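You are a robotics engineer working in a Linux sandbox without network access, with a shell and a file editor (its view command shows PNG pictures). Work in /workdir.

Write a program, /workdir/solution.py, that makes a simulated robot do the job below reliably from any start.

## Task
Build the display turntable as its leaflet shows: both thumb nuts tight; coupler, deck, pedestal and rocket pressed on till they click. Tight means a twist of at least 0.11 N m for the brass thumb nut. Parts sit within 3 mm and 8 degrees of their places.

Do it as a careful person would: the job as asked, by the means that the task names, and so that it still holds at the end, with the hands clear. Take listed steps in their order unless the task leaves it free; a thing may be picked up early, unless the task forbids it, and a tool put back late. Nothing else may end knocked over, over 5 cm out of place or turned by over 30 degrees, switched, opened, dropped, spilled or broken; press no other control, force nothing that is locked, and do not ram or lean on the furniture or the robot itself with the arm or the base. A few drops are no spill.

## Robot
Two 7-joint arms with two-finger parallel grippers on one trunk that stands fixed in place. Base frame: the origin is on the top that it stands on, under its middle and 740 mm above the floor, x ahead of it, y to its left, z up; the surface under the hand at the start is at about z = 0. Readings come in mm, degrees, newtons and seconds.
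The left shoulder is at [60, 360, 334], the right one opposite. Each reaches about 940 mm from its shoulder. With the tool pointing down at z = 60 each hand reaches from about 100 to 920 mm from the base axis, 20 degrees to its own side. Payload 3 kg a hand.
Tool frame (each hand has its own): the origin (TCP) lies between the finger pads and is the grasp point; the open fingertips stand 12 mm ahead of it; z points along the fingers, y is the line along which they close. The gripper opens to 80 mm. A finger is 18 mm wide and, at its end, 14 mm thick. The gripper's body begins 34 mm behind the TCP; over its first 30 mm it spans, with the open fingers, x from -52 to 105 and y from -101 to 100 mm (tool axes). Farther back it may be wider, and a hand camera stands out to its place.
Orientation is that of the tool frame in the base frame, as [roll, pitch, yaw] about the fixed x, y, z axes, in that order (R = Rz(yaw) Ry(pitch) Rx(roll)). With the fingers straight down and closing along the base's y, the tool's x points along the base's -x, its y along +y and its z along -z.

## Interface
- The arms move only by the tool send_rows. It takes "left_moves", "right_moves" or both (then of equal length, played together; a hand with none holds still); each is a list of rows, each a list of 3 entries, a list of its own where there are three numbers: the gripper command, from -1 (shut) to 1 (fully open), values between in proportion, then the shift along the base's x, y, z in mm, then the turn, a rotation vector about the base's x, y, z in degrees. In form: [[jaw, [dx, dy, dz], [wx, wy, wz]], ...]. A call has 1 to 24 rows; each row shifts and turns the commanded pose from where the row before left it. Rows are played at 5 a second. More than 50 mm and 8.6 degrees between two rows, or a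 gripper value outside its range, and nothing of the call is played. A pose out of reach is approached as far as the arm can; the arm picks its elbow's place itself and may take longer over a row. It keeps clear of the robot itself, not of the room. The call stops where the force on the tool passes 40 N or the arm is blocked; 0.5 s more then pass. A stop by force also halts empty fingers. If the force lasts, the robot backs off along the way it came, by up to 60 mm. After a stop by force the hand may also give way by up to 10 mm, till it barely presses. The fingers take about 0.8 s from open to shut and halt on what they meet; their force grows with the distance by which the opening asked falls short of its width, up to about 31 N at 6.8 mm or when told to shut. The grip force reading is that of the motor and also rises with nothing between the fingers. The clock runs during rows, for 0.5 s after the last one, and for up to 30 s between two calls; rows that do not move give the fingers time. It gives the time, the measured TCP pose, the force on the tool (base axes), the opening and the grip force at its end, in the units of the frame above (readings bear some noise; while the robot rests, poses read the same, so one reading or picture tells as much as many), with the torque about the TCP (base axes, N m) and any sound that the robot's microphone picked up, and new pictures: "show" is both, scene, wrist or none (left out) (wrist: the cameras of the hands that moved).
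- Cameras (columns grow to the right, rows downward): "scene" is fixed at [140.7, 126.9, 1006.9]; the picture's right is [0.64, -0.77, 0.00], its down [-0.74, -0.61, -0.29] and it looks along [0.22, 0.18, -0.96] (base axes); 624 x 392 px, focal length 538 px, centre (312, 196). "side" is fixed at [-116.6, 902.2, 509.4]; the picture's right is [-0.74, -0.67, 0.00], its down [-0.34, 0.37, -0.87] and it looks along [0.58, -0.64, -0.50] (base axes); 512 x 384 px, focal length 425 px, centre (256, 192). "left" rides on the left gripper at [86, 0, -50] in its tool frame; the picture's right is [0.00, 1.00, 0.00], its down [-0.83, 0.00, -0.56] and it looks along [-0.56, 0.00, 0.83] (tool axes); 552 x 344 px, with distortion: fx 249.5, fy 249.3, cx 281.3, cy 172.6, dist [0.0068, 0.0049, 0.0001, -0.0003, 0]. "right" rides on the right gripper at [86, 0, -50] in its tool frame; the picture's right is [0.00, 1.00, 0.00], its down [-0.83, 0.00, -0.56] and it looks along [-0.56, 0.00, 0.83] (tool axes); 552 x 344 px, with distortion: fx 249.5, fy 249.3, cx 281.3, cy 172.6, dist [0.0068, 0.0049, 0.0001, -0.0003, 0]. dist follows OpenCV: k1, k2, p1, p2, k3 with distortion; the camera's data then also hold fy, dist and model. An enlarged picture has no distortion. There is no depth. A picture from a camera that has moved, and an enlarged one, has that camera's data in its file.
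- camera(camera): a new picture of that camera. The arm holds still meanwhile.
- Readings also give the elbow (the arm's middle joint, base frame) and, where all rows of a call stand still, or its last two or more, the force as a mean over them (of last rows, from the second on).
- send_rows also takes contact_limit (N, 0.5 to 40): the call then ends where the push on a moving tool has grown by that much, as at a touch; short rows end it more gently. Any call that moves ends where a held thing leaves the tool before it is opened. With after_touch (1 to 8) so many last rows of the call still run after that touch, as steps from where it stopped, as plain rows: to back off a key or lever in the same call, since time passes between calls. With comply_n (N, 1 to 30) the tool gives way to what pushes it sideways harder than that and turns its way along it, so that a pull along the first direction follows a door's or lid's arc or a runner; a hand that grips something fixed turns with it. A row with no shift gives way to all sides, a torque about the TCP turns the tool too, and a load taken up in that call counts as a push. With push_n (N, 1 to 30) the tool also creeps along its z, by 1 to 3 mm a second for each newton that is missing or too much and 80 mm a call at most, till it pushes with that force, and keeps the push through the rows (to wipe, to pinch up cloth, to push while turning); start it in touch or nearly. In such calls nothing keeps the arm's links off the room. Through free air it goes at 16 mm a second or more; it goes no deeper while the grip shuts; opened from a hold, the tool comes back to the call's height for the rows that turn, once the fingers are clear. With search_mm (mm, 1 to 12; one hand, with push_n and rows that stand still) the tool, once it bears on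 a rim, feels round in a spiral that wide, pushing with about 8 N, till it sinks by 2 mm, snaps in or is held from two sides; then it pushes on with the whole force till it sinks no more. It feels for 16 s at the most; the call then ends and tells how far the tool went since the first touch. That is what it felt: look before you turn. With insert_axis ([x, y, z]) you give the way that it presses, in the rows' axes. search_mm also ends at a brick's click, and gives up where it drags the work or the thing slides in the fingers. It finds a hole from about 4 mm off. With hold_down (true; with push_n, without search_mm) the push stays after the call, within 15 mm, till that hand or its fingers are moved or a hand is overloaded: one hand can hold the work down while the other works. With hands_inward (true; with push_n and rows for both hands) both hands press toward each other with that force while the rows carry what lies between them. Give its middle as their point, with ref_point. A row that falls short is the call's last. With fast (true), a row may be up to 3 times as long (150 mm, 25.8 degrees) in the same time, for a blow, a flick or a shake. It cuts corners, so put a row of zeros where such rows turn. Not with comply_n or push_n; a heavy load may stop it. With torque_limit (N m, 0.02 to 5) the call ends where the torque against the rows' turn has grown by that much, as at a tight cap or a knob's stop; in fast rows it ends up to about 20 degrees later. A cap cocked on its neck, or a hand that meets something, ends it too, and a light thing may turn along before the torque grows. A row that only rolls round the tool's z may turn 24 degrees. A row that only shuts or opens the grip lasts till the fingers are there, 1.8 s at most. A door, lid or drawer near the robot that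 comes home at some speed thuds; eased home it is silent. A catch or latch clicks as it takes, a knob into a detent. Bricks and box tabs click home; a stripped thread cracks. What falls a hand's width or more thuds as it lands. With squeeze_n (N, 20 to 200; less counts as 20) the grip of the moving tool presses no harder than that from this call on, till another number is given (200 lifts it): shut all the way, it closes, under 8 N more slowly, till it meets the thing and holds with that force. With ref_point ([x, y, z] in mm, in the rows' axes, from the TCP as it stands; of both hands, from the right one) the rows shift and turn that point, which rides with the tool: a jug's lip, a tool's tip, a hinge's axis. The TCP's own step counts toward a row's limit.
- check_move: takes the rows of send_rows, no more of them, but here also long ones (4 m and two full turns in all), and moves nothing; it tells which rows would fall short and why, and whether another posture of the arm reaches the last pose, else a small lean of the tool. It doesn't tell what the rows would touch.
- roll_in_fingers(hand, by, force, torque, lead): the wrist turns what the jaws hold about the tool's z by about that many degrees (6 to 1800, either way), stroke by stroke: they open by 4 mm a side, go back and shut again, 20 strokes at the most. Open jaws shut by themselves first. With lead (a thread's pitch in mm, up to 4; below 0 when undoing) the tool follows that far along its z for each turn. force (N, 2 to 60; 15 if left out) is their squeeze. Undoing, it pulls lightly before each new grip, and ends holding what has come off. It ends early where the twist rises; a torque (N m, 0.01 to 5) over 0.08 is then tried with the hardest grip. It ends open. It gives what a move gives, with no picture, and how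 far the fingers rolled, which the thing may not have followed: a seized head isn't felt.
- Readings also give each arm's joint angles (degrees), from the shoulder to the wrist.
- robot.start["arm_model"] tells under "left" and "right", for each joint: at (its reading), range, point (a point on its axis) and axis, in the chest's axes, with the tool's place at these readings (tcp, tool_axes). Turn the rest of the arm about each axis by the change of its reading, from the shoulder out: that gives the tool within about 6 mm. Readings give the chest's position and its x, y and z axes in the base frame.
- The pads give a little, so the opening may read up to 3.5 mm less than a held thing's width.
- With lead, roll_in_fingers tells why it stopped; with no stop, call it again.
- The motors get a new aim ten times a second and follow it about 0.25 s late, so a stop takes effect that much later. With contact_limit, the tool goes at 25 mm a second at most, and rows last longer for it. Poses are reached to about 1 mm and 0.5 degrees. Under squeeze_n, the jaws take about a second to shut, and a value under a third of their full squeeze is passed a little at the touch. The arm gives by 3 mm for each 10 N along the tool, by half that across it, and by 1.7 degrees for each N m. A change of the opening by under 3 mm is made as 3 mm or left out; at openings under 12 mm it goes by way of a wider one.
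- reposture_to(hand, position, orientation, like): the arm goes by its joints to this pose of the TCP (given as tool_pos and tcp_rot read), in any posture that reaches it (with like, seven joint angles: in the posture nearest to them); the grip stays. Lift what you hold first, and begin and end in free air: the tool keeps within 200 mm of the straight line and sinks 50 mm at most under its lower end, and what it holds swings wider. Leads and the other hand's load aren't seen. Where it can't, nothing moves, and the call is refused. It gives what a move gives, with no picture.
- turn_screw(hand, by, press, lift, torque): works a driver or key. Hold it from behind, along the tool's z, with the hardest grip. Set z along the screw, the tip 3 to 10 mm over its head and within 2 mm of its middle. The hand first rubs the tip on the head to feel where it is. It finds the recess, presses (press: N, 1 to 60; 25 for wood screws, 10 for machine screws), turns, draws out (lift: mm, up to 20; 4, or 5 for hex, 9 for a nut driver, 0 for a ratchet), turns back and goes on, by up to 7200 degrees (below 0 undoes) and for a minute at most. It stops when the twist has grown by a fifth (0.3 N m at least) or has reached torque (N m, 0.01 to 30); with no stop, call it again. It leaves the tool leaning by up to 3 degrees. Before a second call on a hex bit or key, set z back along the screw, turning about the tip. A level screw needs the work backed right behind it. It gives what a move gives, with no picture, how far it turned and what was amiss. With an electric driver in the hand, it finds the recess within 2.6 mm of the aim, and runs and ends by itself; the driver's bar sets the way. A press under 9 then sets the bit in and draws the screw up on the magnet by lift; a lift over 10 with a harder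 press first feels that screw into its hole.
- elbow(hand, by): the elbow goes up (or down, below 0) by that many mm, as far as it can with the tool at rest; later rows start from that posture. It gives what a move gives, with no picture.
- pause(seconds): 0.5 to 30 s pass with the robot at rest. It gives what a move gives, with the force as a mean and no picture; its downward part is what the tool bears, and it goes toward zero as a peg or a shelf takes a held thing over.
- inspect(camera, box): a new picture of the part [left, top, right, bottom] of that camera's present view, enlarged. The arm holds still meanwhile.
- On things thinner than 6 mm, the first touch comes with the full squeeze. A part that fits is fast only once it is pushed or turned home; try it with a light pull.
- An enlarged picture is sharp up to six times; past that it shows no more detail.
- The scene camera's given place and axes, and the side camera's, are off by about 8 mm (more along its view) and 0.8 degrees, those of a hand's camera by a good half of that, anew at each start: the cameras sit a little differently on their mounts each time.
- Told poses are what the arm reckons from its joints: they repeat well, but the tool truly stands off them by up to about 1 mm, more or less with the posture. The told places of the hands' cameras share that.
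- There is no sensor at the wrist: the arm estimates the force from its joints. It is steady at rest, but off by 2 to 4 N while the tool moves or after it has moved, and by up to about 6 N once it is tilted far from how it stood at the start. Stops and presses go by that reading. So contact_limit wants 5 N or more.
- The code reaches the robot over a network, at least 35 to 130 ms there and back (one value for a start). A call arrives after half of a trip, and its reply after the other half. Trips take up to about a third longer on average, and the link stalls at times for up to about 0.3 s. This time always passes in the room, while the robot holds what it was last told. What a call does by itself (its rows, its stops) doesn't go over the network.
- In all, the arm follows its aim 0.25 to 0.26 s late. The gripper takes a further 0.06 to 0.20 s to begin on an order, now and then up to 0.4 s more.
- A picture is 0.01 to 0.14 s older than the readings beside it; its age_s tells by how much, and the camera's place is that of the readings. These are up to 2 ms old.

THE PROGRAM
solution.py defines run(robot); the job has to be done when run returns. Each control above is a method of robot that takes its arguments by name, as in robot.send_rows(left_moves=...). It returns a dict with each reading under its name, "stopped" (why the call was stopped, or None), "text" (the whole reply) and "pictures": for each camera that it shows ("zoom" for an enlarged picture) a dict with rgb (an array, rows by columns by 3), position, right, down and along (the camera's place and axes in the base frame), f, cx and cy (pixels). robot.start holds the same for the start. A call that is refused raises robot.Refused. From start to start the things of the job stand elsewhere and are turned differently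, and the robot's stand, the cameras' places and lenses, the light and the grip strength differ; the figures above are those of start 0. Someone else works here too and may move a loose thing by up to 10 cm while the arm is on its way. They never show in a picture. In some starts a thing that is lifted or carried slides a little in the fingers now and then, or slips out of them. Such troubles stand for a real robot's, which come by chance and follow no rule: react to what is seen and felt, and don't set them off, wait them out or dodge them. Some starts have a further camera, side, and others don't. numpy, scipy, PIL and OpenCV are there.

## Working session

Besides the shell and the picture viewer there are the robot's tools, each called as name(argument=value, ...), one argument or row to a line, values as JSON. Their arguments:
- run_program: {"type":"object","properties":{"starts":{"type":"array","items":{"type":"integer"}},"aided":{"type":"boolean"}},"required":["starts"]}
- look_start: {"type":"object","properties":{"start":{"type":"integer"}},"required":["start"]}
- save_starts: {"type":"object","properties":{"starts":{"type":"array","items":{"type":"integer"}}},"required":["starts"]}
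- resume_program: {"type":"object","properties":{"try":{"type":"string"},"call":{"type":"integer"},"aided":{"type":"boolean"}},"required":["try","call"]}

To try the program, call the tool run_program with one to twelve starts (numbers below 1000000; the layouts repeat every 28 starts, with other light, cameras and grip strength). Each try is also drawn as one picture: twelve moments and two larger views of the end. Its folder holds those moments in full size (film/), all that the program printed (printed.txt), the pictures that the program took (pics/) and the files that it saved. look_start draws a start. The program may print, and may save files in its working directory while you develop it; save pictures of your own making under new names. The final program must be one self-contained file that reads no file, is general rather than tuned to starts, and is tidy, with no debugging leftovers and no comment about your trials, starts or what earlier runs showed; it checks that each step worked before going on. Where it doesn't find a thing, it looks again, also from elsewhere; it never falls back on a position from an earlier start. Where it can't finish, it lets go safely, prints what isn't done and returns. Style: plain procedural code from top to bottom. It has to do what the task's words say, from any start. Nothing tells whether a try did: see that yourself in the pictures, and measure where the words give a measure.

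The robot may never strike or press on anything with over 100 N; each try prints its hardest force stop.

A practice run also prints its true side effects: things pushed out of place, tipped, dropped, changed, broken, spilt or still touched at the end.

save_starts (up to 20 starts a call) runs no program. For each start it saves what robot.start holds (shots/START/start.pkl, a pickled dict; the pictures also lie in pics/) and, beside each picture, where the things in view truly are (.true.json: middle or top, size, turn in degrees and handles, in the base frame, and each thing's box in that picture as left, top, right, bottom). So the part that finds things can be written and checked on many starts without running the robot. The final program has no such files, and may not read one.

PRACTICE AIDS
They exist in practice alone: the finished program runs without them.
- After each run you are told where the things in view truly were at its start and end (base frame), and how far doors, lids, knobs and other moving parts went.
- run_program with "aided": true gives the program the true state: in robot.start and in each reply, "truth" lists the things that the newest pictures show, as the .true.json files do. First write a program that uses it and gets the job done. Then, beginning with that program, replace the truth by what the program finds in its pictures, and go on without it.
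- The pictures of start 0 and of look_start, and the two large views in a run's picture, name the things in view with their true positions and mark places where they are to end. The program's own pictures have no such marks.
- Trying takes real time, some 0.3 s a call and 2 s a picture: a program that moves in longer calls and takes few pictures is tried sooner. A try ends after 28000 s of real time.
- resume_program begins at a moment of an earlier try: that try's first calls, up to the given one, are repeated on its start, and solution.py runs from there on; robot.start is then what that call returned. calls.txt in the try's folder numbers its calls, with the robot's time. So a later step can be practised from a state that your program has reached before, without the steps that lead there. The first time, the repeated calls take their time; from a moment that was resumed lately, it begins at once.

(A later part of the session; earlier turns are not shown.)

```bash
cd /workdir; cat src/j_handling.py src/y_debug.py src/z_drop.py
```

```text
# ---------------------------------------------------------------- handling the parts

MOST_FAILURES = 8  # in one step
# Where to try, in turn, when a part comes down on the rim of its seat.
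PECKS = [(0, 0, 0)] * 2 + [moved(spin(turn), (radius, 0, 0)) for radius, count in ((0.55, 6), (1.1, 10)) for turn in np.arange(0, 360, 360 / count)]


def shove_plinth(cell, way):
    set_jaws(cell, 40)
    hover_over(cell, way)
    descend(cell, way.pose, "plinth")
    cell.stale = True
    move(cell, frame(way.shift) @ way.pose, step=3, touch=14)
    move(cell, way.pose, step=10)
    leave(cell)


def choose(cell, step):
    """A loose part for this step and the grasp for it; the top is searched again if none is known."""
    def doubt(thing):
        return apart(thing.pose, cell.plinth.pose)[0] / 1200 - thing.sureness

    for looks in range(len(STATIONS) + 1):
        if cell.stale:
            look_over(cell)
        dump(cell)  #dbg
        loose = sorted((thing for thing in cell.things if thing.name == step.name), key=doubt)
        for thing in loose:
            grasp = plan_grasp(cell, thing, step.seat)
            log_thing(f"plan {grasp and (round(grasp.cost), grasp.direct, vec(grasp.pose), grasp.joints.round())}", cell, thing)  #dbg
            if grasp:
                return thing, grasp
        way = looks and loose and plan_shove(cell, loose[0], step.seat)
        if way:
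            log("shove", vec(way.pose), way.shift)  #dbg
            shove_plinth(cell, way)
        cell.stale = True
    raise RuntimeError(f"no {step.name} is to be seen where the hand could take it")


def descend(cell, pose, what):
    """Bring the open fingers down round something, feeling for the last of the way."""
    if not (move(cell, raised(pose, 40)) and move(cell, pose, step=5, touch=9)) and apart(tool_now(cell), pose)[0] > 2.5:
        raise RuntimeError(f"something is in the way of the fingers at the {what}")


def still_there(cell, thing, grasp):
    """Look at the thing from above. Gives the tool pose for the grasp, or None if the thing or its neighbours have moved."""
    def here(other):
        return other is thing or other.name == thing.name and norm(middle_of(other) - middle_of(thing)) < 0.7 * thing.shape.radius

    hold = inv(grasp.pose) @ thing.pose
    look_around(cell)
    view = close_view(cell, middle_of(thing), 1.2 * thing.shape.radius + 8)
    read_colours(view)
    rub_out_racks(view, cell.things)
    cell.things = [other for other in cell.things if not here(other)]
    seen = judged([view], thing)
    if seen.sureness < 0.6:  # it may lie in another way than it seemed from afar
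        rivals = [judged([view], guess) for guess in guesses(view, thing.name, thing.shape, cell.things) if here(guess)]
        seen = max([seen] + [rival for rival in rivals if rival.sureness > seen.sureness + 0.1], key=lambda each: each.sureness)
    thing.pose, thing.sureness = seen.pose, seen.sureness
    log_thing(f"close {seen.share:.2f}", cell, thing); shot("close", view, [(thing.shape, thing.pose)])  #dbg
    there = seen.share > 0.35 and seen.sureness > 0.15
    cell.things += [thing] * there
    pose = thing.pose @ inv(hold)
    distance, angle = apart(pose, grasp.pose)
    room = hand_room(surroundings(cell, thing).points, pose, grasp.grip.opening, RISE)
    return pose if there and distance < 12 and angle < 15 and room > 0.8 else None


def pick_up(cell, step):
    """Take a part for this step; tells whether it is held so that it can go straight onto its seat."""
    for _ in range(5):
        thing, grasp = choose(cell, step)
        set_jaws(cell, grasp.grip.opening)
        hover_over(cell, grasp)
        pose = still_there(cell, thing, grasp)
        set_jaws(cell, grasp.grip.opening)
        if pose is not None:
            break
        leave(cell)
    else:
        raise RuntimeError(f"the {step.name} is never where it was seen")
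    descend(cell, pose, step.name)
    set_jaws(cell, 0)
    if not grasp.grip.width - 3.6 < cell.now["left_opening"] < grasp.grip.widest + 1.5:
        set_jaws(cell, grasp.grip.opening)
        raise RuntimeError(f"the fingers have not closed on the {step.name} as they should")
    cell.things = [other for other in cell.things if other is not thing]
    cell.held = SimpleNamespace(**vars(thing), grip=grasp.grip, hold=hold_at(pose, grasp.grip, thing))
    leave(cell)
    return grasp.direct


def let_go(cell):
    """Open the fingers and draw the hand up off the part."""
    opening, cell.held = cell.held.grip.release, None
    set_jaws(cell, opening)
    lift(cell)


def set_down(cell, step):
    """Put the held part on a bare spot of the top."""
    part = cell.held
    for _ in range(4):
        measure_hold(cell)
        dump(cell)  #dbg
        way = plan_set_down(cell, part, part.hold, part.grip.release, step.seat)
        if not way:
            break
        log("set down", vec(way.pose), way.joints.round(), bool(way.onward))  #dbg
        hover_over(cell, way)
        look_around(cell)
        points = surroundings(cell).points
        nearest = norm(points[:, :2] - moved(way.result, part.shape.middle)[:2], axis=1).min()
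        if nearest > way.radius + 3 and hand_room(points, way.pose, part.grip.release, RISE) > 0.8:
            move(cell, raised(way.pose, 20))
            if move(cell, raised(way.pose, 6), step=3, touch=7):
                move(cell, raised(way.pose, -3), step=1, touch=6)
            let_go(cell)
            cell.things.append(thing_at(part.name, way.result))
            look_around(cell)
            return leave(cell)
        leave(cell)
    raise RuntimeError(f"there is no place to put the {part.name} down")


def hover_over_seat(cell, step):
    """Bring the held part over its seat, wherever the plinth now stands; gives the seat, turned as suits the arm."""
    part = cell.held
    for _ in range(3):
        way = plan_mount(cell, surroundings(cell), part.name, step.seat, part.hold, part.grip.release)
        if not way:
            break
        log("mount", vec(way.pose), way.joints.round(), round(way.cost))  #dbg
        hover_over(cell, way)
        if not measure_hold(cell) or slant_of(part.hold) > KINDS[part.name].most_slant + 6:
            break
        if not track_plinth(cell):
            leave(cell)
            look_over(cell)
        else:
            pose = cell.plinth.pose @ way.seat @ inv(part.hold)
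            distance, angle = apart(pose, way.pose)
            if distance < 15 and angle < 10 and hand_room(surroundings(cell).points, pose, part.grip.release, RISE) > 0.5:
                return way.seat
            leave(cell)
    raise RuntimeError(f"the {part.name} can't be brought to its seat as it is held")


def press_on(cell, seat):
    """Lower the held part onto its seat and push it down; tells whether it was felt or heard to go home."""
    part, known = cell.held, KINDS[cell.held.name]

    def above(height, aside=STILL):
        return frame(aside + height * UP) @ cell.plinth.pose @ seat @ inv(part.hold)

    def gap():
        return tool_now(cell)[2, 3] - above(0)[2, 3]

    def on_rim():
        return gap() > known.depth - 2

    move(cell, above(min(known.depth + 22, gap())))
    for count, aside in enumerate(PECKS):
        if count % 6 < 2 and count < 13:
            move(cell, above(known.depth + 7), step=5, touch=9)
            measure_hold(cell)
            track_plinth(cell)
            sharpen_on(cell, raised(seat, known.depth), max(24, part.shape.radius))
        else:
            move(cell, raised(cell.aim, 5))
        move(cell, above(known.depth + 2.5, aside), step=5)
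        cell.heard = ""
        move(cell, above(-1.5, aside), step=1, touch=7)
        log("gap", round(gap(), 1), "of", known.depth, "peck", count)  #dbg
        if not on_rim():
            break
    else:
        move(cell, raised(cell.aim, 5))
        move(cell, above(known.depth + 1), step=5)
        push(cell, 8, search_mm=3)
        log("gap after search", round(gap(), 1))  #dbg
    if on_rim():
        raise RuntimeError(f"the {part.name} doesn't go onto its seat")
    for force in (8, 14, 22, 30, 30) if known.clicks else (8, 14):
        if not ("snap" in cell.heard if known.clicks else gap() < 1.2):
            push(cell, force)
            log("gap at", force, round(gap(), 1), cell.heard)  #dbg
    return "snap" in cell.heard if known.clicks else gap() < 2.2


def note_built(cell, built):
    """Keep this list of (name, seat) as what is on the plinth, and make it part of the plinth's model."""
    cell.built, pieces = built, [("plinth", np.eye(4)), *built]
    cell.plinth.shape = joined([(SHAPES[name], seat) for name, seat in pieces])
    cell.plinth.tops = [(half_x, half_y, seat[2, 3] + height) for name, seat in pieces for half_x, half_y, height in KINDS[name].tops]


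def install(cell, step):
    """Fetch a part, take it anew if need be, put it on its seat, and see that it sits there."""
    for _ in range(4):
        if pick_up(cell, step):
            break
        set_down(cell, step)
    else:
        raise RuntimeError(f"there is no grasp that brings the {step.name} to its seat")
    seat = hover_over_seat(cell, step)
    home = press_on(cell, seat)
    let_go(cell)
    open_wide(cell)
    note_built(cell, cell.built + [(step.name, seat)])
    pose = None
    try:
        pose = seen_on_seat(cell, step.name, seat, np.arange(0, KINDS[step.name].depth + 3, 3))
    finally:
        home = home and pose is not None and apart(pose, cell.plinth.pose @ seat)[0] < 4.5
        if not home:
            note_built(cell, cell.built[:-1])
            cell.things += [] if pose is None else [thing_at(step.name, pose, 2)]
            cell.stale = pose is None
    if not home:
        raise RuntimeError(f"the {step.name} is not home on its seat")


def turned_along(cell, seat):
    """How far the plinth has turned with the nut on this seat since it was last seen."""
    before = cell.plinth.pose
    track_plinth(cell, [seat @ spin(-angle) @ inv(seat) for angle in range(0, 21, 4)])
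    return -turn_of(cell.plinth.pose @ inv(before))[2]


def twist_firmly(cell, seat, start):
    """Turn the nut on a little with the hardest grip; tells whether it holds so fast that it takes the plinth along."""
    set_jaws(cell, 0)
    track_plinth(cell)
    turned = 0
    for angle in (8, 16, 24):
        if turned < 2.5:
            move(cell, start @ spin(angle))
            turned += turned_along(cell, seat)
    log("twist", angle, turned)  #dbg
    set_jaws(cell, NUT_OPENING)
    move(cell, start)
    return turned >= 2.5


def turn_till_tight(cell, seat, start):
    """Turn the nut by short strokes till the wrist has felt the torque twice, or till the loose plinth gives way to it."""
    felt = 0
    for _ in range(40):
        reply = call(cell, "roll_in_fingers", hand="left", by=18, force=60, torque=NUT_TORQUE, lead=THREAD_PITCH)
        cell.aim, stopped = tool_now(cell), "twist" in (reply["stopped"] or "")
        felt += stopped
        move(cell, start)
        if turned_along(cell, seat) > 4 or stopped and twist_firmly(cell, seat, start) or felt == 2:
            return True
    return False


def tighten(cell, step):
    """Spin the nut down its stud, then turn it till it is tight."""
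    way = plan_strokes(cell, cell.plinth.pose @ step.seat)
    if not way:
        raise RuntimeError("the fingers have no room to turn the nut")
    log("strokes", way.sweep, vec(way.pose), way.joints.round())  #dbg
    on_plinth = inv(cell.plinth.pose) @ way.pose
    set_jaws(cell, NUT_OPENING)
    hover_over(cell, way)
    open_wide(cell)
    if not track_plinth(cell):
        cell.stale = True
        raise RuntimeError("the plinth is not where it was")
    sharpen_on(cell, step.seat, 24)
    start = cell.plinth.pose @ on_plinth
    set_jaws(cell, NUT_OPENING)
    descend(cell, start, "nut")
    while step.free_turn >= 24:
        count = min(way.sweep, step.free_turn) // 24
        step.free_turn -= 24 * count
        if not play(cell, [row(0), *[row(0, turn=-24 * UP)] * count, row(NUT_OPENING), *[row(NUT_OPENING, turn=24 * UP)] * count]):
            raise RuntimeError("the hand was stopped while it spun the nut")
    track_plinth(cell)
    tight = turn_till_tight(cell, step.seat, start)
    lift(cell)
    open_wide(cell)
    note_built(cell, [(name, step.seat if name == "nut" and apart(seat, step.seat)[0] < 9 else seat) for name, seat in cell.built])
    pose = seen_on_seat(cell, "nut", step.seat, (0, 2, 4))
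    if not tight or pose is None or (inv(cell.plinth.pose @ step.seat) @ pose)[2, 3] > 1.5:
        raise RuntimeError("the nut has not come tight")


def free_hand(cell, step):
    """Get the hand up and empty, wherever the last step has left it."""
    if apart(cell.aim, tool_now(cell))[0] > 2 or apart(cell.aim, tool_now(cell))[1] > 2:
        cell.aim = tool_now(cell)
    if not cell.held:
        set_jaws(cell, cell.opening or cell.now["left_opening"] + 7)
    leave(cell)
    if cell.held:
        set_down(cell, step)


def start_cell(robot):
    """All that the program knows and keeps track of."""
    lens = robot.start["pictures"]["left"]
    camera = frame(lens["position"], Rotation.from_matrix(np.c_[lens["right"], lens["down"], lens["along"]]).as_rotvec(degrees=True))
    plinth = thing_at("plinth", frame((0, 0, -999)))
    cell = SimpleNamespace(
        robot=robot, now=dict(robot.start), heard="", at_rest=True, opening=WIDE_OPEN, held=None,
        goal=np.eye(4), failed=[], refused=[np.full(7, 999)],
        lens=SimpleNamespace(f=lens["f"], centre=np.array([lens["cx"], lens["cy"]]), size=np.array(lens["rgb"].shape[1::-1])),
        gains=np.ones(3, np.float32), calibrated=False, surveys=0, stale=True,
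        plinth=plinth, first_place=None, things=[plinth], built=[], steps=leaflet_steps())
    cell.aim = cell.entry = cell.hover = tool_now(cell)
    cell.mount = inv(cell.aim) @ camera
    return cell


def run(robot):
    cell = start_cell(robot)
    park_right_hand(cell)
    while cell.steps and len(cell.failed) < MOST_FAILURES:
        step = cell.steps[0]
        log("=====", step.name, step.turns, cell.now["time"])  #dbg
        try:
            free_hand(cell, step)
            if not cell.calibrated:
                prepare_camera(cell)
            if cell.stale:
                look_over(cell)
            (tighten if step.turns else install)(cell, step)
            cell.steps, cell.failed = cell.steps[1:], []
        except RuntimeError as trouble:
            print(f"Trouble: {trouble}.")
            log("TROUBLE", trouble)  #dbg
            cell.failed.append(cell.goal)
    try:
        free_hand(cell, step)
        go_to_station(cell, STATIONS[0][2])
    except RuntimeError as trouble:
        print(f"Trouble: {trouble}.")
    left = [("tightening a " if step.turns else "") + step.name for step in cell.steps]
    print("Not done: " + ", ".join(left) + "." if left else "The turntable is built.")


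import time as _time, pickle as _pickle, os as _os
np.set_printoptions(precision=2, suppress=True, linewidth=250)
_D = SimpleNamespace(log=None, n=0, truth=[], calls=0, t0=_time.time())
def vec(T): return np.r_[T[:3, 3], turn_of(T)]
def log(*a):
    if _D.log is None: _D.log = open('log.txt', 'w')
    print(*a, file=_D.log, flush=True)
def log_call(cell, control, arguments, reply):
    _D.calls += 1
    if reply.get('truth') and reply.get('pictures'): _D.truth = reply['truth']; _D.all = getattr(_D, 'all', {}); _D.all.update({(t['name'], tuple(t['centre'])): t for t in reply['truth']})
    if control in ('pause', 'inspect'): return
    n = cell.now; opts = {k: v for k, v in arguments.items() if k in ('contact_limit', 'push_n', 'search_mm', 'by')}
    extra = '; '.join(l[:170] for l in reply['text'].split('\n') if not l.startswith(('left_', 'right_', 'chest', 'time', 'left j', 'right j')))
    like = f" dq {np.abs(np.array(arguments['like']) - n['left_joint angles']).max():.0f} dp {np.array(n['left_tool_pos']) - arguments['position']} q{np.round(n['left_joint angles'])} like{np.round(arguments['like'])}" if 'like' in arguments else ''
    log(f"  #{_D.calls} t{n['time']} r{_time.time() - _D.t0:.0f} {control[:4]}{len(arguments.get('left_moves', ''))}{opts or ''} {n['left_tool_pos']} {n['left_tcp_rot']} F{n['left_ft_force']} w{n['left_opening']} g{n['left_grip_force']}{like} {extra}")
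def true_of(cell, thing):
    m = middle_of(thing); c = [(norm(m[:2] - t['centre'][:2]), k) for k, t in enumerate(_D.truth) if t['name'].endswith(thing.name)]
    if not c: return 'T?'
    t = _D.truth[min(c)[1]]
    return f"T{t['centre']} y{t.get('yaw')} t{t.get('tilt')} d{min(c)[0]:.1f}"
def log_thing(what, cell, thing):
    if what == 'kept': return
    log(what, thing.name, middle_of(thing), f"lean {lean_of(thing.pose):.0f} yaw {np.degrees(np.arctan2(thing.pose[1, 1], thing.pose[0, 1])) - 90:.0f} sure {thing.sureness:.2f}", true_of(cell, thing) if what[:4] != 'plan' else '')
def dump(cell):
    _pickle.dump(dict(things=[(t.name, t.pose, t.sureness) for t in cell.things], built=cell.built, ground=np.packbits(cell.ground), failed=cell.failed, refused=cell.refused, first=cell.first_place, joints=joints_now(cell), opening=cell.now['left_opening'], left=len(cell.steps), held=cell.held and (cell.held.name, cell.held.pose, cell.held.hold, cell.held.grip)), open(f'cell_{_D.calls:04d}.pkl', 'wb'))
def log_missing(cell):
    log('stock', sorted(f"{t.name}:{t.sureness:.2f}" for t in cell.things))
def shot(name, view, items, screens=()):
    _D.n += 1
    im = np.uint8(np.clip(view.image, 0, 255))[:, :, ::-1].copy()
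    for m, T in items:
        for a in outline(view, m, T, screens)[1]: im[int(a[1] + 0.5), int(a[0] + 0.5)] = (255, 0, 255)
    cv2.imwrite(f'dbg_{_D.calls:04d}_{name}.jpg', im, [cv2.IMWRITE_JPEG_QUALITY, 88])
    if name in ('hold', 'seen', 'close', 'sharpen'):
        _pickle.dump(dict(view={k: v for k, v in vars(view).items() if k in ('tool', 'camera', 'f', 'centre', 'size')}, poses=[T for _, T in items], call=_D.calls), open(f'dbg_{_D.calls:04d}_{name}.pkl', 'wb'))
def true_nuts():
    P = [t for t in _D.truth if t['name'].endswith('plinth')]
    return 'N' + str([(round(t['yaw'] - P[0]['yaw']) % 360, int(t['centre'][2])) for t in sorted(_D.truth, key=lambda t: t['centre'][0] + 0.4 * t['centre'][1]) if t['name'].endswith('nut') and t['centre'][2] > 45]) if P else ''


_travel = travel
_D.dropped = set()
MOST_FAILURES = 4
def travel(cell, goal):
    key = len(cell.steps)
    if cell.held and key not in _D.dropped:
        _D.dropped.add(key)
        rng = np.random.default_rng(int(abs(cell.plinth.pose[0, 3]) * 1000) + key)
        if rng.random() < (0.5 if cell.held.name in ('post', 'spacer', 'nut') else 0.9):
            here = tool_now(cell); there = links(goal[None])[3][0]
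            way = (there - here)[:3, 3] * (1, 1, 0)
            if norm(way) < 60: way = np.r_[rng.normal(0, 40, 2), 0]
            if norm(here[:2, 3] + way[:2] - SHOULDER[:2]) < 300: way = way * 0.4
            way = way * rng.uniform(0.2, 0.75); way *= min(1, 220 / norm(way))
            n = max(2, int(norm(way) / 32)); turn = np.r_[rng.normal(0, 9, 2), rng.normal(0, 12)]; turn *= min(1, 7 * n / norm(turn))
            if here[2, 3] < 170: turn *= 0; way[2] = 25
            name, w, cell.held = cell.held.name, cell.held.grip.width + 16, None
            play(cell, [row(0 if k < n - 2 else w, way / n, turn / n) for k in range(n)] + [row(w)] * 3)
            cell.opening, cell.stale = w, True
            cell.aim = cell.entry = cell.hover = tool_now(cell)
            log('DROP', name, tool_now(cell)[:3, 3]); _D.last = name
            cell.failed = cell.failed[:-1]
            raise RuntimeError('test drop')
    _travel(cell, goal)
_look_over = look_over
def look_over(cell):
    _D.all = {}
    try: _look_over(cell)
    finally:
        log('LIES', [(t['centre'], t['yaw'], t['tilt']) for t in _D.all.values() if t['name'].endswith(cell.steps[0].name) and 'tilt' in t])
def run(robot):
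    cell = start_cell(robot)
    park_right_hand(cell)
    while cell.steps:
        step = cell.steps[0]
        log("=====", step.name, step.turns, cell.now["time"])
        try:
            free_hand(cell, step)
            if not cell.calibrated:
                prepare_camera(cell)
            if cell.stale:
                look_over(cell)
            (tighten if step.turns else install)(cell, step)
            cell.steps, cell.failed = cell.steps[1:], []
        except RuntimeError as trouble:
            log("TROUBLE", trouble)
            if 'test drop' not in str(trouble):
                print(f"{step.name}: {trouble}.")
                cell.failed.append(cell.goal)
            if len(cell.failed) >= MOST_FAILURES or 'is to be seen' in str(trouble):
                log('GIVEUP', step.name); print('GIVEUP', step.name)
                if step.name in ('deck', 'pedestal', 'rocket', 'coupler'): break
                rest = [s for s in cell.steps[1:] if s.name == 'post'] if step.name in ('spacer', 'motor') else [s for s in cell.steps[1:] if not s.turns]
                cell.steps, cell.failed = rest, []
                if cell.held:
                    cell.held = None; set_jaws(cell, 60)
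    print('end', len(cell.built))
```

```bash
cd /workdir; grep -H "TROUBLE.*slipped" runs/0*/log.txt | sed 's/runs\///; s/\/log.txt:TROUBLE the//; s/has slipped.*//' | tr '\n' ';'; echo; cat dr.py | head -30; python dr.py 044 2>&1 | cut -c1-200 | head -100
```

```text
039_start69 nut ;039_start84 rocket ;040_start120 spacer ;040_start122 post ;040_start122 post ;043_start124 post ;043_start126 nut ;043_start126 nut ;043_start126 nut ;043_start128 rocket ;043_start134 post ;044_start136 nut ;044_start138 post ;044_start140 post ;044_start140 post ;044_start160 post ;
import sys,glob,re
rows=[]
for d in sorted(glob.glob(f'runs/{sys.argv[1]}_*')):
    L=open(d+'/log.txt').read().split('\n'); ev=[i for i,l in enumerate(L) if l.startswith('DROP') or 'has slipped' in l]
    for i in ev:
        name=L[i].split()[1] if L[i].startswith('DROP') else L[i].split()[2]; lies=None; res='?'; tr=0; sd=0
        for l in L[i+2:]:
            if l.startswith('LIES') and lies is None: lies=eval(l[5:])
            if l.startswith('GIVEUP'): res='FAIL'; break
            if l.startswith('seen '+name): res='ok'; break
            if 'has slipped' in l: res='slip'; break
            tr+=l.startswith('TROUBLE'); sd+=l.startswith('set down')
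        up={'spacer':(10,37),'nut':(7,59),'post':(21,48)}.get(name,())
        odd=[(tuple(int(x) for x in c),t) for c,y,t in lies or [] if t or c[2] not in up]
        rows.append((name,res,d[-3:],i,'R'*(not L[i].startswith('DROP')),f'tr{tr} sd{sd}',*odd))
for r in sorted(rows): print(*r)
coupler FAIL 137 1548  tr4 sd0
coupler FAIL 140 1201  tr4 sd0 ((365, 395, 13), 155)
coupler FAIL 145 1098  tr4 sd0 ((173, 386, 13), 180)
coupler FAIL 155 1150  tr4 sd0 ((288, 283, 13), 155)
coupler ok 136 1015  tr0 sd0 ((314, 311, 13), 0)
coupler ok 143 1129  tr0 sd0 ((329, 434, 13), 0)
deck FAIL 136 1118  tr4 sd0 ((271, 14, 25), 11)
motor FAIL 138 186  tr4 sd0 ((223, 239, 30), 22)
motor FAIL 139 170  tr1 sd0 ((176, 214, 27), 50)
motor FAIL 147 239  tr4 sd0 ((255, 234, 31), 25)
motor FAIL 150 155  tr1 sd0 ((310, 118, 40), 157)
motor FAIL 160 358  tr4 sd0 ((305, 279, 31), 24)
motor ok 143 298  tr0 sd0 ((157, 216, 18), 0)
motor ok 145 279  tr0 sd0 ((129, 139, 18), 0)
motor ok 154 244  tr0 sd0 ((245, 256, 18), 0)
motor ok 155 157  tr0 sd0 ((279, 269, 18), 0)
nut ? 154 444  tr3 sd0 ((375, 336, 11), 139)
nut FAIL 136 369 R tr3 sd1 ((402, 325, 9), 90)
nut FAIL 137 338  tr4 sd0 ((421, 710, 7), 180)
nut ok 140 274  tr0 sd0
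nut ok 154 348  tr0 sd0 ((330, 316, 9), 90)
nut ok 155 347  tr0 sd0
nut slip 136 332  tr0 sd0 ((410, 308, 9), 90)
pedestal FAIL 143 1394  tr4 sd0 ((393, 26, 17), 131)
post FAIL 138 958 R tr1 sd0 ((477, -2, 7), 90)
post ok 137 1295  tr0 sd0 ((396, 707, 15), 90)
post ok 137 1418  tr0 sd1
post ok 138 681  tr0 sd0 ((281, -18, 10), 90)
post ok 138 818  tr0 sd0 ((281, -18, 10), 90)
post ok 139 403  tr0 sd0 ((281, 396, 10), 90)
post ok 140 973 R tr0 sd1 ((473, 344, 7), 90)
post ok 140 1107  tr0 sd0
post ok 143 773  tr0 sd0
post ok 143 868  tr0 sd1 ((529, 256, 10), 90)
post ok 145 931  tr0 sd0 ((298, 231, 7), 90)
post ok 147 1045  tr0 sd0 ((473, 137, 10), 90)
post ok 150 336  tr0 sd0 ((536, 186, 21), 35)
post ok 155 869  tr0 sd1 ((406, 91, 7), 90)
post ok 160 1220  tr0 sd1 ((479, -33, 10), 90)
post ok 160 1493 R tr0 sd0
post ok 160 1584  tr0 sd2 ((518, 342, 7), 90)
post slip 140 852 R tr1 sd1
post slip 140 896  tr0 sd1 ((494, 378, 10), 90)
spacer ok 140 108  tr0 sd0
spacer ok 143 107  tr0 sd2 ((420, 415, 6), 90)
spacer ok 145 110  tr0 sd1 ((427, 341, 6), 90)
spacer ok 147 56  tr0 sd0
spacer ok 154 56  tr0 sd1 ((430, 59, 6), 90)
spacer ok 160 56  tr0 sd0
spacer ok 160 155  tr1 sd2 ((517, 170, 6), 90)
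```

```bash
cd /workdir; cat rv.py t35.py | head -120; sed -n 1,80p t33.py; cat lg.sh st.sh
```

```text
"replay views of a run"
from dev import *
import json,os
globals().update(load(*'abcdefghi'))
def pic(run,n):
    j=json.load(open(f'runs/{run}/pics/{n:03d}_zoom.json')); j['rgb']=cv2.imread(f'runs/{run}/pics/{n:03d}_zoom.png')[:,:,::-1]; return j
def numbers(run): return sorted(int(os.path.basename(f).split('_')[0]) for f in glob.glob(f'runs/{run}/pics/*_zoom.json'))
def fix_of(run):
    d=pickle.load(open(sorted(glob.glob(f'runs/{run}/dbg_*_*.pkl'))[-1],'rb')); v=d['view']
    js={n:json.load(open(f'runs/{run}/pics/{n:03d}_zoom.json')) for n in numbers(run)}; n=min(js,key=lambda n:norm(js[n]['position']-v['camera'][:3,3])+abs(js[n]['f']-v['f']))
    return inv(camT(js[n]))@v['camera'], inv(v['tool'])@v['camera']
def views_of(run,ns,opening=80):
    fix,mount=fix_of(run); gains=white_balance([mkview(pic(run,n),fix) for n in ns]); out=[]
    for n in ns:
        v=mkview(pic(run,n),fix); v.image=v.image*gains; v.tool=v.camera@inv(mount); v.screens=[(finger_shape(opening),v.tool)]; v.n=n; read_colours(v); out.append(v)
    return out
def surveys(run):
    ns=numbers(run); out=[]
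    for k,n in enumerate(ns[:-7]):
        if all(ns[k+i+1]==ns[k+i]+1 and 380<json.load(open(f'runs/{run}/pics/{ns[k+i]:03d}_zoom.json'))['position'][2] for i in (0,2,4,6)) and not (out and n in out[-1]):
            out.append([m for m in ns[k:k+10] if json.load(open(f'runs/{run}/pics/{m:03d}_zoom.json'))['position'][2]>380])
    return out
def show(t): return f"{t.name} {middle_of(t).round()} lean{lean_of(t.pose):.0f} s{t.sureness:.2f}"+(f" sh{t.share:.2f}" if hasattr(t,'share') else '')
from rv import *
FIX=pickle.load(open('fix031.pkl','rb')); FS=finger_shape(80)
def truth_thing(t):
    k=t['name'].split()[-1]
    T=frame(t['centre'],(0,0,t['yaw']))@frame(turn=(0,t['tilt'],0))@spin(45 if t['tilt']==95 else 0)@frame(-np.array([11 if k=='motor' else 0,0,t['size'][2]/2]))
    return thing_at(k,settled(SHAPES[k],T,7.8 if k=='spacer' and t['centre'][2]>15 else 0))
def survey_of(r):
    D=pickle.load(open(r+'/L.pkl','rb')); fx=FIX[r] if r[-2:] not in ('42','53','30') else np.eye(4); Mt=inv(readT(D['now'],'left'))@camT(D['start']['left'])
    V=[mkview(p,fx) for p in D['L'] if p['name']=='z2']; g=white_balance(V)
    for v in V: v.image=v.image*g; v.screens=[(FS,v.told@inv(Mt))]; read_colours(v)
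    return V,[truth_thing(t) for t in D['truth'] if t['name'].split()[-1] in SHAPES and 'leaflet' not in t['name']]
def features(view):
    logs = np.log((view.image + 6) / (WOOD + 6)); tint, b = logs[..., [0, 2]] - logs[..., [1]], logs[..., 1]; w = np.float32(norm(tint, axis=2) < 0.11)
    return np.dstack([tint, b - cv2.GaussianBlur(b * w, (0, 0), 25) / (cv2.GaussianBlur(w, (0, 0), 25) + 0.01)])
if __name__=='__main__':
  ALL={}
  for r in RUNS:
    if r[-2:] in ('42','53','30'): continue
    V,T=survey_of(r); out={}
    for v in V:
        F=features(v)
        for t in T:
            if t.name in ('post','coupler','pedestal','rack','motor','spacer') and near_enough(v,t) and in_sight(v,t,T):
                s=judged([v],t); m=cv2.erode(painted(v,t.shape,s.pose,[KINDS[t.name].colour],v.size),np.ones((3,3)))>0
                if s.share>0.6 and m.any(): out.setdefault(t.name,[]).append(F[m])
    for k,x in out.items(): ALL.setdefault(k,[]).append(np.vstack(x))
  pickle.dump(ALL,open('colours.pkl','wb'))
  for k,x in ALL.items():
    M=np.array([np.median(a,0) for a in x]); A=np.vstack(x); print(k,len(x),'medians',M.mean(0),M.std(0),'all p10/50/90',*np.percentile(A,(10,50,90),axis=0).T)
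    for lo,hi in ((-3,-1.2),(-1.2,-0.8),(-0.8,-0.5),(-0.5,1)):
        B=A[(A[:,2]>lo)&(A[:,2]<=hi)]
        if len(B)>50: print('    ',lo,hi,f'{len(B)/len(A):.2f}',np.median(B,0)[:2],(np.percentile(B,84,axis=0)-np.percentile(B,16,axis=0))[:2]/2)
from t26 import *
def go(cell,q,opening,without=None,carried=np.zeros((0,3))):
    cell.now['left_opening']=opening
    try: n=len(route(q,surroundings(cell,without),carried)); m='' if n<3 else f'~{n}'
    except RuntimeError: m='!NOWAY'
    cell.now['left_joint angles']=q; return m
def load_of(th,hold): c=th.shape.corners; return moved(hold,c[::max(1,len(c)//24)])
def do(cell,th,seat):
    name=th.name; msg=name[:3]
    for k in range(5):
        g=plan_grasp(cell,th,seat)
        if not g:
            w=plan_shove(cell,th,seat)
            if not w: return msg+f':NOGRASP@{th.pose[0,3]:.0f},{th.pose[1,3]:.0f}',seat
            cell.plinth.pose=frame(unit(w.shift)*SHOVE)@cell.plinth.pose; msg+=':SHOVE'+go(cell,w.joints,40); continue
        st=g.grip.stance; hold=hold_at(g.pose,g.grip,th); msg+=(f"<{STANCES.index(st)}>" if st is not STANCES[0] else "")+f":{g.cost:.0f}"+(f"p{pitch(g.pose):.0f}" if abs(pitch(g.pose))>1 else '')+('f' if abs(g.joints[4])>90 else '')+go(cell,g.joints,g.grip.opening)
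        if g.direct:
            m=plan_mount(cell,surroundings(cell,th),name,seat,hold,g.grip.release)
            return msg+(f'>f{m.cost:.0f}' if abs(m.joints[4])>90 else '')+(f">p{pitch(m.pose):.0f}" if abs(pitch(m.pose))>1 else '')+go(cell,m.joints,g.grip.width,th,load_of(th,hold)),m.seat
        d=plan_set_down(cell,th,hold,g.grip.release,seat)
        if not d: return msg+':NOSPOT',seat
        msg+=f"(S p{pitch(d.pose):.0f} l{lean_of(d.pose@hold):.0f})"+go(cell,d.joints,g.grip.width,th,load_of(th,hold)); th.pose=d.result
        if 45<lean_of(th.pose)<135 and name!='rocket': th.pose=settled(th.shape,frame(middle_of(th),unit(cross(UP,th.pose[:3,2]))*(90-lean_of(th.pose)))@frame(-middle_of(th))@th.pose,0)
    return msg+':LOOP',seat
def cell_of(s):
    cell=mkcell(s); cell.now['left_opening']=80; cell.now['left_joint angles']=np.array([50,-10,0,120,0,80,50.]); cell.first_place=cell.plinth.pose; return cell
def mount(cell,th,seat):
    P=cell.plinth; cell.things=[t for t in cell.things if t is not th]; P.shape=joined([(P.shape,np.eye(4)),(th.shape,seat)])
if __name__=='__main__':
  for s in map(int,sys.argv[1:]):
    cell=cell_of(s); P=cell.plinth; out=[]; t0=time.time()
    for name,seat in [(q.name,q.seat) for q in leaflet_steps() if not q.turns]:
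        c=[t for t in cell.things if t.name==name]
        if not c: out.append(name[:3]+':absent'); continue
        msg,seat=do(cell,c[0],seat)
        if name=='nut':
            seat=raised(seat,NUT_TIGHT-NUT_LOOSE); cell.things=[t for t in cell.things if t is not c[0]]; w=plan_strokes(cell,P.pose@seat); msg+=f"[{w.sweep} c{w.cost:.0f}{'f'*int(abs(w.joints[4])>90)}{go(cell,w.joints,24)}]" if w else '[NOSWEEP]'
        mount(cell,c[0],seat); out.append(msg)
    print(s,f"{time.time()-t0:.0f}s",*out,flush=True)
#!/bin/bash
# lg.sh run start from to [width]: log between line numbers
sed -n $3,$4p runs/$1_start$2/log.txt | grep -v "off aim" | sed -E 's/ r[0-9]+ / /; s/\{.contact_limit.: ([0-9]+)\}/c\1/; s/\{.push_n.: ([0-9]+)\}/P\1/; s/.push_n.: /P/; s/, .search_mm.: /S/; s/, /,/g; s/ +/ /g; s/ dq [0-9] dp [^]]*\] q[^]]*\] like[^]]*\]//; s/ dq [0-9] dp [^]]*\]//; s/\[ /[/g; s/array//g; s/stops so far: [0-9]+(,the hardest at [0-9]+ N)?;?//; s/hardest press of base,trunk or arm so far: [0-9]+ N;?//; s/\(left hand\): //; s/the force on the tool changed by as much as was asked.*/TOUCH/; s/; the commanded.*//; s/left hand out of reach,approached as far as the arm can/OOR/; s/the left tool went since the first touch/went/; s/(-?180\.0|-?179\.[0-9]),/D,/; s/ g[0-9.]+//; s/\.[0-9]+([],])/\1/g9' | cut -c1-${5:-170}
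#!/bin/bash
# st.sh RUN: per start: steps reached and troubles
for d in runs/$1_start*; do s=${d##*start}; echo -n "$s(L$((s%28))): "; awk '/^=====/{n=substr($2,1,3) ($3=="True"?"T":""); t=$4; if(!tr) k++; tr=0} /^TROUBLE/{sub(/TROUBLE /,""); printf "[%s L%d %s] ", n, NR, substr($0,1,70); tr=1} /^  #/{tt=$2; rr=$3} END{print "-> step",k,n,tt,rr}' $d/log.txt; tail -n 3 $d/printed.txt | grep -v "^Trouble\|is built" | cut -c1-150; done
```

```bash
cd /workdir; df -h . | tail -1; for s in 136 138; do grep -n "hardest at" runs/044_start$s/log.txt | sed -E 's/.*^//' | awk -F'hardest at ' '{split($2,a," "); if (a[1]!=p) {split($1,b,":"); print b[1], a[1]}; p=a[1]}'; done; ./lg.sh 044 136 1118 1175 200 | cut -c1-200 | grep -v "^new\|^lost" | head -60
```

```text
/dev/vda        252G  5.7G   76G   8% /
120 40
368 71
909 66
 #946 t1607.9 send6 [283.7,46.0,175.1] [D,-3.1,114.4] F[-1.4,-1.1,1.3] w46.2 
DROP deck [283.7 46. 175.1]
TROUBLE test drop
===== deck False 1607.9
 #947 t1610.7 repo0 [533.4,350.6,280.2] [178.3,-17.1,142.8] F[-0.5,0.2,0] w46.2 
 #948 t1613.6 repo0 [371.9,763.7,429.7] [D,-34.0,-179.9] F[0.5,-0.3,1.9] w46.2 
 #949 t1616.0 send1 [371.4,764.5,429.8] [D,-34.0,-179.9] F[0.8,-0.5,1.1] w80.1 
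 #953 t1619.0 repo0 [372.4,534.1,429.7] [D,-33.8,179.8] F[-1.7,1.1,2.7] w80.1 
 #957 t1622.5 repo0 [371.8,283.8,429.9] [D,-34.0,-179.9] F[0.2,1.0,1.4] w80.1 
 #961 t1625.6 repo0 [371.4,44.0,429.7] [D,-34.0,-179.9] F[1.0,1.7,1.9] w80.1 
 #965 t1634.0 repo0 [303.1,173.0,208.0] [D,-9.8,-180.0] F[0.8,-0.7,1.9] w80.1 
plinth [339.14 169.68 -0.47 -0. 0. -90. ] [0.73,0.71,0.7,0.8] T[340.0,170.0,28.0] y-90.0 t0 d0.9
leaflets [([633.02,167.67, 0. , 0. , 0. ,-89.96])]
stock ['deck:0.24','leaflet:1.00','pedestal:0.42','plinth:1.00','rack:0.75']
LIES [([271.0,14.0,25.0],75.0,11)]
plan (22,True,([266.75, 5.32, 17. , 68.88,166.3 , -0. ]),([59., -7., 0.,154., 0., 33., 15.])) deck [266.75 5.32 9.3 ] lean 0 yaw -0 sure 0.24 
 #969 t1645.1 send1 [303.1,172.8,207.9] [D,-9.9,-180.0] F[1.0,-0.7,1.5] w38.8 
 #970 t1646.8 repo0 [266.8,5.1,174.7] [D,-0.2,135.0] F[1.2,0.4,1.1] w38.8 
 #971 t1648.0 send3 [267.1,5.5,86.8] [D,-0.2,135.1] F[0.1,0.1,1.3] w38.8 
 #972 t1649.3 send1 [267.0,5.7,86.9] [D,-0.1,135.1] F[0.1,0.1,1.3] w79.8 
close 0.18 deck [269.5 12.2 9.3] lean 0 yaw -0 sure 0.16 T[271.0,14.0,25.0] y75.0 t11 d2.3
 #976 t1652.8 send1 [267.0,5.7,86.9] [D,-0.1,135.1] F[0.4,0.0,1.4] w39.2 
 #977 t1654.4 send5 [266.7,5.8,175.0] [D,-0.1,135.1] F[0.5,0.1,0.0] w39.2 
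 #978 t1656.3 repo0 [505.0,276.4,249.1] [177.9,-16.3,153.8] F[1.9,-0.9,1] w39.2 dq 12 dp [-0.17 0.44 0] q[30. -2. -18. 131. -7. 66. -10.] like[42. -2. -29. 131. -7. 66. -9.] 
 #979 t1659.2 repo0 [413.0,663.6,379.7] [D,-34.1,179.7] F[0.0,1.6,2.4] w39.2 
 #980 t1661.1 send1 [411.6,664.2,379.6] [D,-34.1,179.7] F[0.9,1.1,1.6] w80.1 
 #984 t1665.0 repo0 [411.0,423.7,380.0] [D,-34.2,179.9] F[0.9,1.0,1.6] w80.1 
 #988 t1668.8 repo0 [412.3,185.3,380.0] [D,-33.9,-179.9] F[0.2,1.0,1.2] w80.1 
 #992 t1671.9 repo0 [411.2,-56.0,379.8] [D,-34.1,179.9] F[1.8,2.2,1.0] w80.1 
 #996 t1683.2 repo0 [303.2,173.4,207.2] [D,-10.0,179.9] F[0.9,1.0,1.2] w80.1 
plinth [339.16 169.43 -0.36 -0. 0. -90.01] [0.73,0.7,0.69,0.79] T[340.0,170.0,28.0] y-90.0 t0 d1.0
leaflets [([633.12,169.98, 0. , -0. , -0. ,-89.95])]
stock ['deck:0.28','leaflet:1.00','pedestal:0.50','plinth:1.00','rack:0.65','rocket:0.66']
LIES [([271.0,14.0,25.0],75.0,11)]
plan (21,True,([265.82, 9.27, 17. , 68.88,166.3 , -0. ]),([59., -8., 1.,155., 0., 33., 14.])) deck [265.82 9.27 9.3 ] lean 0 yaw 0 sure 0.28 
 #1000 t1694.2 send1 [303.3,173.3,207.2] [D,-10.0,179.9] F[0.7,0.0,0.1] w39.5 
 #1001 t1695.6 repo0 [266.0,8.6,174.8] [D,-0.2,135.1] F[-0.6,0.3,0.9] w39.5 
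 #1002 t1697.0 send3 [266.2,9.4,87.1] [D,-0.1,135.0] F[-0.1,1.4,0.8] w39.5 
 #1003 t1698.4 send1 [265.9,9.1,87.2] [D,-0.1,135.0] F[-0.2,1.4,0.7] w79.4 
close 0.22 deck [269.42 13.03 9.3 ] lean 0 yaw 0 sure 0.20 T[271.0,14.0,25.0] y75.0 t11 d1.9
 #1007 t1701.9 send1 [265.9,9.1,87.1] [D,-0.1,135.0] F[-0.1,1.5,0.4] w39.5 
 #1008 t1703.6 send5 [266.0,9.6,175.5] [D,-0.1,135.0] F[0.0,0.4,0.7] w39.5 
 #1009 t1706.9 repo0 [482.0,-115.7,339.9] [D,-34.1,-180.0] F[0.0,1.6,0.7] w39.5 
 #1010 t1708.2 send1 [482.0,-115.7,339.9] [D,-34.1,-180.0] F[0.0,1.7,0.8] w79.4 
 #1014 t1711.6 repo0 [481.6,94.4,340.0] [D,-33.8,179.9] F[1.1,1.2,0.9] w79.4 
 #1018 t1716.4 repo0 [481.6,304.1,339.8] [D,-33.8,179.9] F[1.7,1.4,1.2] w79.4 
```

```bash
cd /workdir; ./lg.sh 044 136 117 121 230; echo ..; ./lg.sh 044 136 363 370 230; echo ..; ./lg.sh 044 138 900 911 230; grep -n "set down" runs/044_start138/log.txt | cut -c1-100
```

```text
 #94 t134.6 send1 [308.1,156.6,79.0] [D,-0.2,179.9] F[0.3,-0.3,0.2] w10.8 
 #95 t140.0 send24c7 [307.8,156.6,54.8] [D,-0.2,179.9] F[1.2,-1.0,1.7] w10.8 
 #96 t142.6 send11c7 [307.7,156.3,46.5] [D,-0.2,179.9] F[0.7,-0.6,0.8] w10.8  stopped in row 10 the force on the tool passed its limit at 40 N (the readings are from after the stop)
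..
 #291 t451.0 send1 [387.7,319.7,89.4] [D,15.2,-141.2] F[0.9,0.0,0.4] w69.6 
 #292 t452.0 send2 [387.4,319.5,59.2] [D,15.0,-140.3] F[-0.4,0.5,0.4] w69.6 
 #293 t454.4 send9c9 [388.3,319.6,20.3] [D,15.0,-140.3] F[-1.6,-0.6,0.5] w69.6 
 #294 t456.0 send1 [389.4,316.8,26.4] [D,15.2,-140.7] F[-0.5,-1.6,-0.8] w17.8  stopped in row 1 the force on the tool passed its limit at 71 N (the readings are from after the stop)
 #295 t457.2 send3 [389.3,317.0,43.4] [D,15.2,-140.7] F[0.7,-0.9,-1.6] w0.0 
TROUBLE the nut has slipped out of the fingers
..
 #770 t1285.8 send5 [284.8,-22.4,175.2] [D,24.9,-42.6] F[2.0,-0.9,0.3] w13.4 
hold post [0.64 0.27 2.22 -0.37 -0.01 -0.71] 0.76
set down [427.28 0.58 29.52 -116.99 -67.54 -67.56] [61. 26. -0. 114. -48. 85. -34.] True
 #773 t1292.7 repo0 [426.9,0.5,175.6] [D,-59.9,59.8] F[3.7,1.3,0.0] w13.4 
 #774 t1293.8 send3 [427.8,0.2,99.1] [D,-60.0,60.0] F[3.7,1.9,-0.7] w13.4 
new post [501.53 148.03 20.51] lean 0 yaw 78 sure 0.23 T[433.0,9.0,91.0] y-120.0 t5 d155.0
 #777 t1298.5 send2 [427.6,0.8,56.5] [D,-60.0,59.8] F[3.6,2.4,-0.8] w13.4  stopped in row 2 the force on the tool passed its limit at 66 N (the readings are from after the stop)
 #778 t1299.5 send7c7 [427.9,0.4,56.3] [D,-59.9,59.9] F[2.6,1.0,-0.8] w13.4  stopped in row 2 TOUCH
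904:set down [ 427.28    0.58   29.52 -116.99  -67.54  -67.56] [ 61.  26.  -0. 114. -48.  85. -34.] 
957:set down [ 427.3    -4.11   26.6  -117.05  -67.58  -67.49] [ 61.  27.   0. 113. -48.  85. -34.] 
```

```bash
cd /workdir; ls runs/044_start138/ | grep -E "07[5-9]|08[0-2]"; ./lg.sh 044 138 911 925 200; ./lg.sh 044 138 955 966 200; cat mont.py | head -20; ls runs/044_start138/film | head -3; grep -n "leaflets" runs/044_start138/log.txt | head -3; grep "^plinth" runs/044_start138/log.txt | tail -1
```

```text
cell_0756.pkl
cell_0772.pkl
cell_0785.pkl
cell_0810.pkl
cell_0826.pkl
dbg_0077_hold.jpg
dbg_0077_hold.pkl
dbg_0078_track.jpg
dbg_0079_sharpen.jpg
dbg_0079_sharpen.pkl
dbg_0754_track.jpg
dbg_0755_seen.jpg
dbg_0755_seen.pkl
dbg_0762_around.jpg
dbg_0763_close.jpg
dbg_0763_close.pkl
dbg_0772_hold.jpg
dbg_0772_hold.pkl
dbg_0776_around.jpg
dbg_0784_around.jpg
dbg_0810_plinth.jpg
dbg_0816_around.jpg
dbg_0817_close.jpg
dbg_0817_close.pkl
dbg_0826_hold.jpg
dbg_0826_hold.pkl
 #778 t1299.5 send7c7 [427.9,0.4,56.3] [D,-59.9,59.9] F[2.6,1.0,-0.8] w13.4  stopped in row 2 TOUCH
 #779 t1300.5 send1 [427.8,0.4,56.2] [D,-60.0,59.9] F[2.5,0.9,-0.7] w21.6 
 #780 t1301.7 send3 [427.8,0.4,72.1] [D,-59.9,59.9] F[3.0,1.2,-2.5] w21.6 
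 #781 t1302.6 send2 [427.8,0.9,98.8] [D,-59.9,59.8] F[3.0,1.9,-0.1] w21.6 
 #782 t1304.0 send1 [427.8,0.7,99.3] [D,-60.2,59.8] F[4.2,1.3,0.6] w79.9 
lost post [431.94 6.3 20.51] lean 0 yaw 58 sure 0.02 T[417.0,-15.0,7.0] y-45.0 t90 d26.0
 #785 t1309.1 send4 [427.0,0.8,175.1] [D,-60.1,59.8] F[3.9,-0.1,-0.5] w79.9 
plan None post [501.41 148.53 20.51] lean 0 yaw 76 sure 0.24 
 #786 t1319.2 repo0 [480.7,-92.9,338.4] [D,-33.9,-150.0] F[1.4,-1.0,2.3] w79.9 
 #790 t1322.2 repo0 [480.5,117.6,338.3] [D,-33.9,-150.1] F[2.3,-2.4,2.4] w79.9 
 #794 t1325.7 repo0 [480.3,327.1,338.1] [D,-33.7,-149.9] F[1.6,-0.9,0.7] w79.9 
hold post [-0.55 0.02 1.66 0.06 0.07 -0.19] 0.95
set down [427.3 -4.11 26.6 -117.05 -67.58 -67.49] [61. 27. 0. 113. -48. 85. -34.] True
 #827 t1385.8 repo0 [428.0,-4.6,175.4] [D,-59.7,60.8] F[2.3,0.7,0.6] w0.0 heard: thud;  stopped the held thing left the tool
TROUBLE the post has slipped out of the fingers
===== post False 1385.8
 #828 t1386.7 send1 [428.0,-4.6,175.3] [D,-59.7,60.8] F[2.4,0.7,0.6] w8.0 
 #829 t1389.2 repo0 [502.3,448.5,467.0] [171.5,-35.6,127.1] F[2.4,0.9,1] w8.0 
 #830 t1391.8 repo0 [378.7,763.1,427.5] [D,-34.0,179.9] F[2.7,-0.1,2.4] w8.0 
 #831 t1393.4 send1 [378.7,763.1,428.0] [D,-34.0,179.9] F[3.3,-1.4,2.5] w79.9 
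 #835 t1396.7 repo0 [378.6,532.8,427.9] [D,-34.1,180.0] F[2.9,0.1,2.3] w79.9 
 #839 t1399.9 repo0 [378.8,283.3,428.1] [D,-33.9,179.8] F[3.8,-1.0,1.0] w79.9 
import cv2,sys,numpy as np,glob
def mont(files,out,cols=3,flip=False,scale=1,label=True):
    ims=[]
    for f in files:
        im=cv2.imread(f) if isinstance(f,str) else f
        if flip: im=im[::-1,::-1].copy()
        if scale!=1: im=cv2.resize(im,None,fx=scale,fy=scale,interpolation=cv2.INTER_CUBIC if scale>1 else cv2.INTER_AREA)
        if label and isinstance(f,str): cv2.putText(im,f.split('/')[-1][:-4],(3,14),0,0.45,(0,0,255),1)
        ims.append(im)
    H=max(i.shape[0] for i in ims); W=max(i.shape[1] for i in ims)
    rows=(len(ims)+cols-1)//cols
    M=np.zeros((rows*H,cols*W,3),np.uint8)
    for k,im in enumerate(ims): M[k//cols*H:k//cols*H+im.shape[0],k%cols*W:k%cols*W+im.shape[1]]=im
    cv2.imwrite(out,M)
if __name__=='__main__':
    a=sys.argv[1:]; flip='-f' in a; a=[x for x in a if x!='-f']
    sc=1
    if '-s' in a: i=a.index('-s'); sc=float(a[i+1]); a=a[:i]+a[i+2:]
    mont(a[2:],a[0],int(a[1]),flip,sc)
00_0s.png
01_59s.png
02_95s.png
19:leaflets [array([583.28, 116.77,   0.  ,   0.  ,   0.  , -90.21])]
199:leaflets [array([583.15, 119.53,  -0.  ,  -0.  ,  -0.  , -90.09])]
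233:leaflets [array([583.65, 120.88,  -0.  ,  -0.  ,  -0.  , -89.95])]
plinth [289.53 118.88  -0.3    0.     0.   -90.27] [0.67, 0.67, 0.91, 0.68] T[290.0, 120.0, 28.0] y-90.0 t0 d1.2
```

```bash
cd /workdir; python mont.py v/a.png 2 -f runs/044_start138/dbg_0776_around.jpg runs/044_start138/dbg_0784_around.jpg runs/044_start138/film/05* runs/044_start138/dbg_0810_plinth.jpg; ls runs/044_start138/film
```

```text
00_0s.png
01_59s.png
02_95s.png
03_134s.png
04_186s.png
05_279s.png
06_502s.png
07_716s.png
08_1011s.png
09_1182s.png
10_1389s.png
11_1566s.png
```

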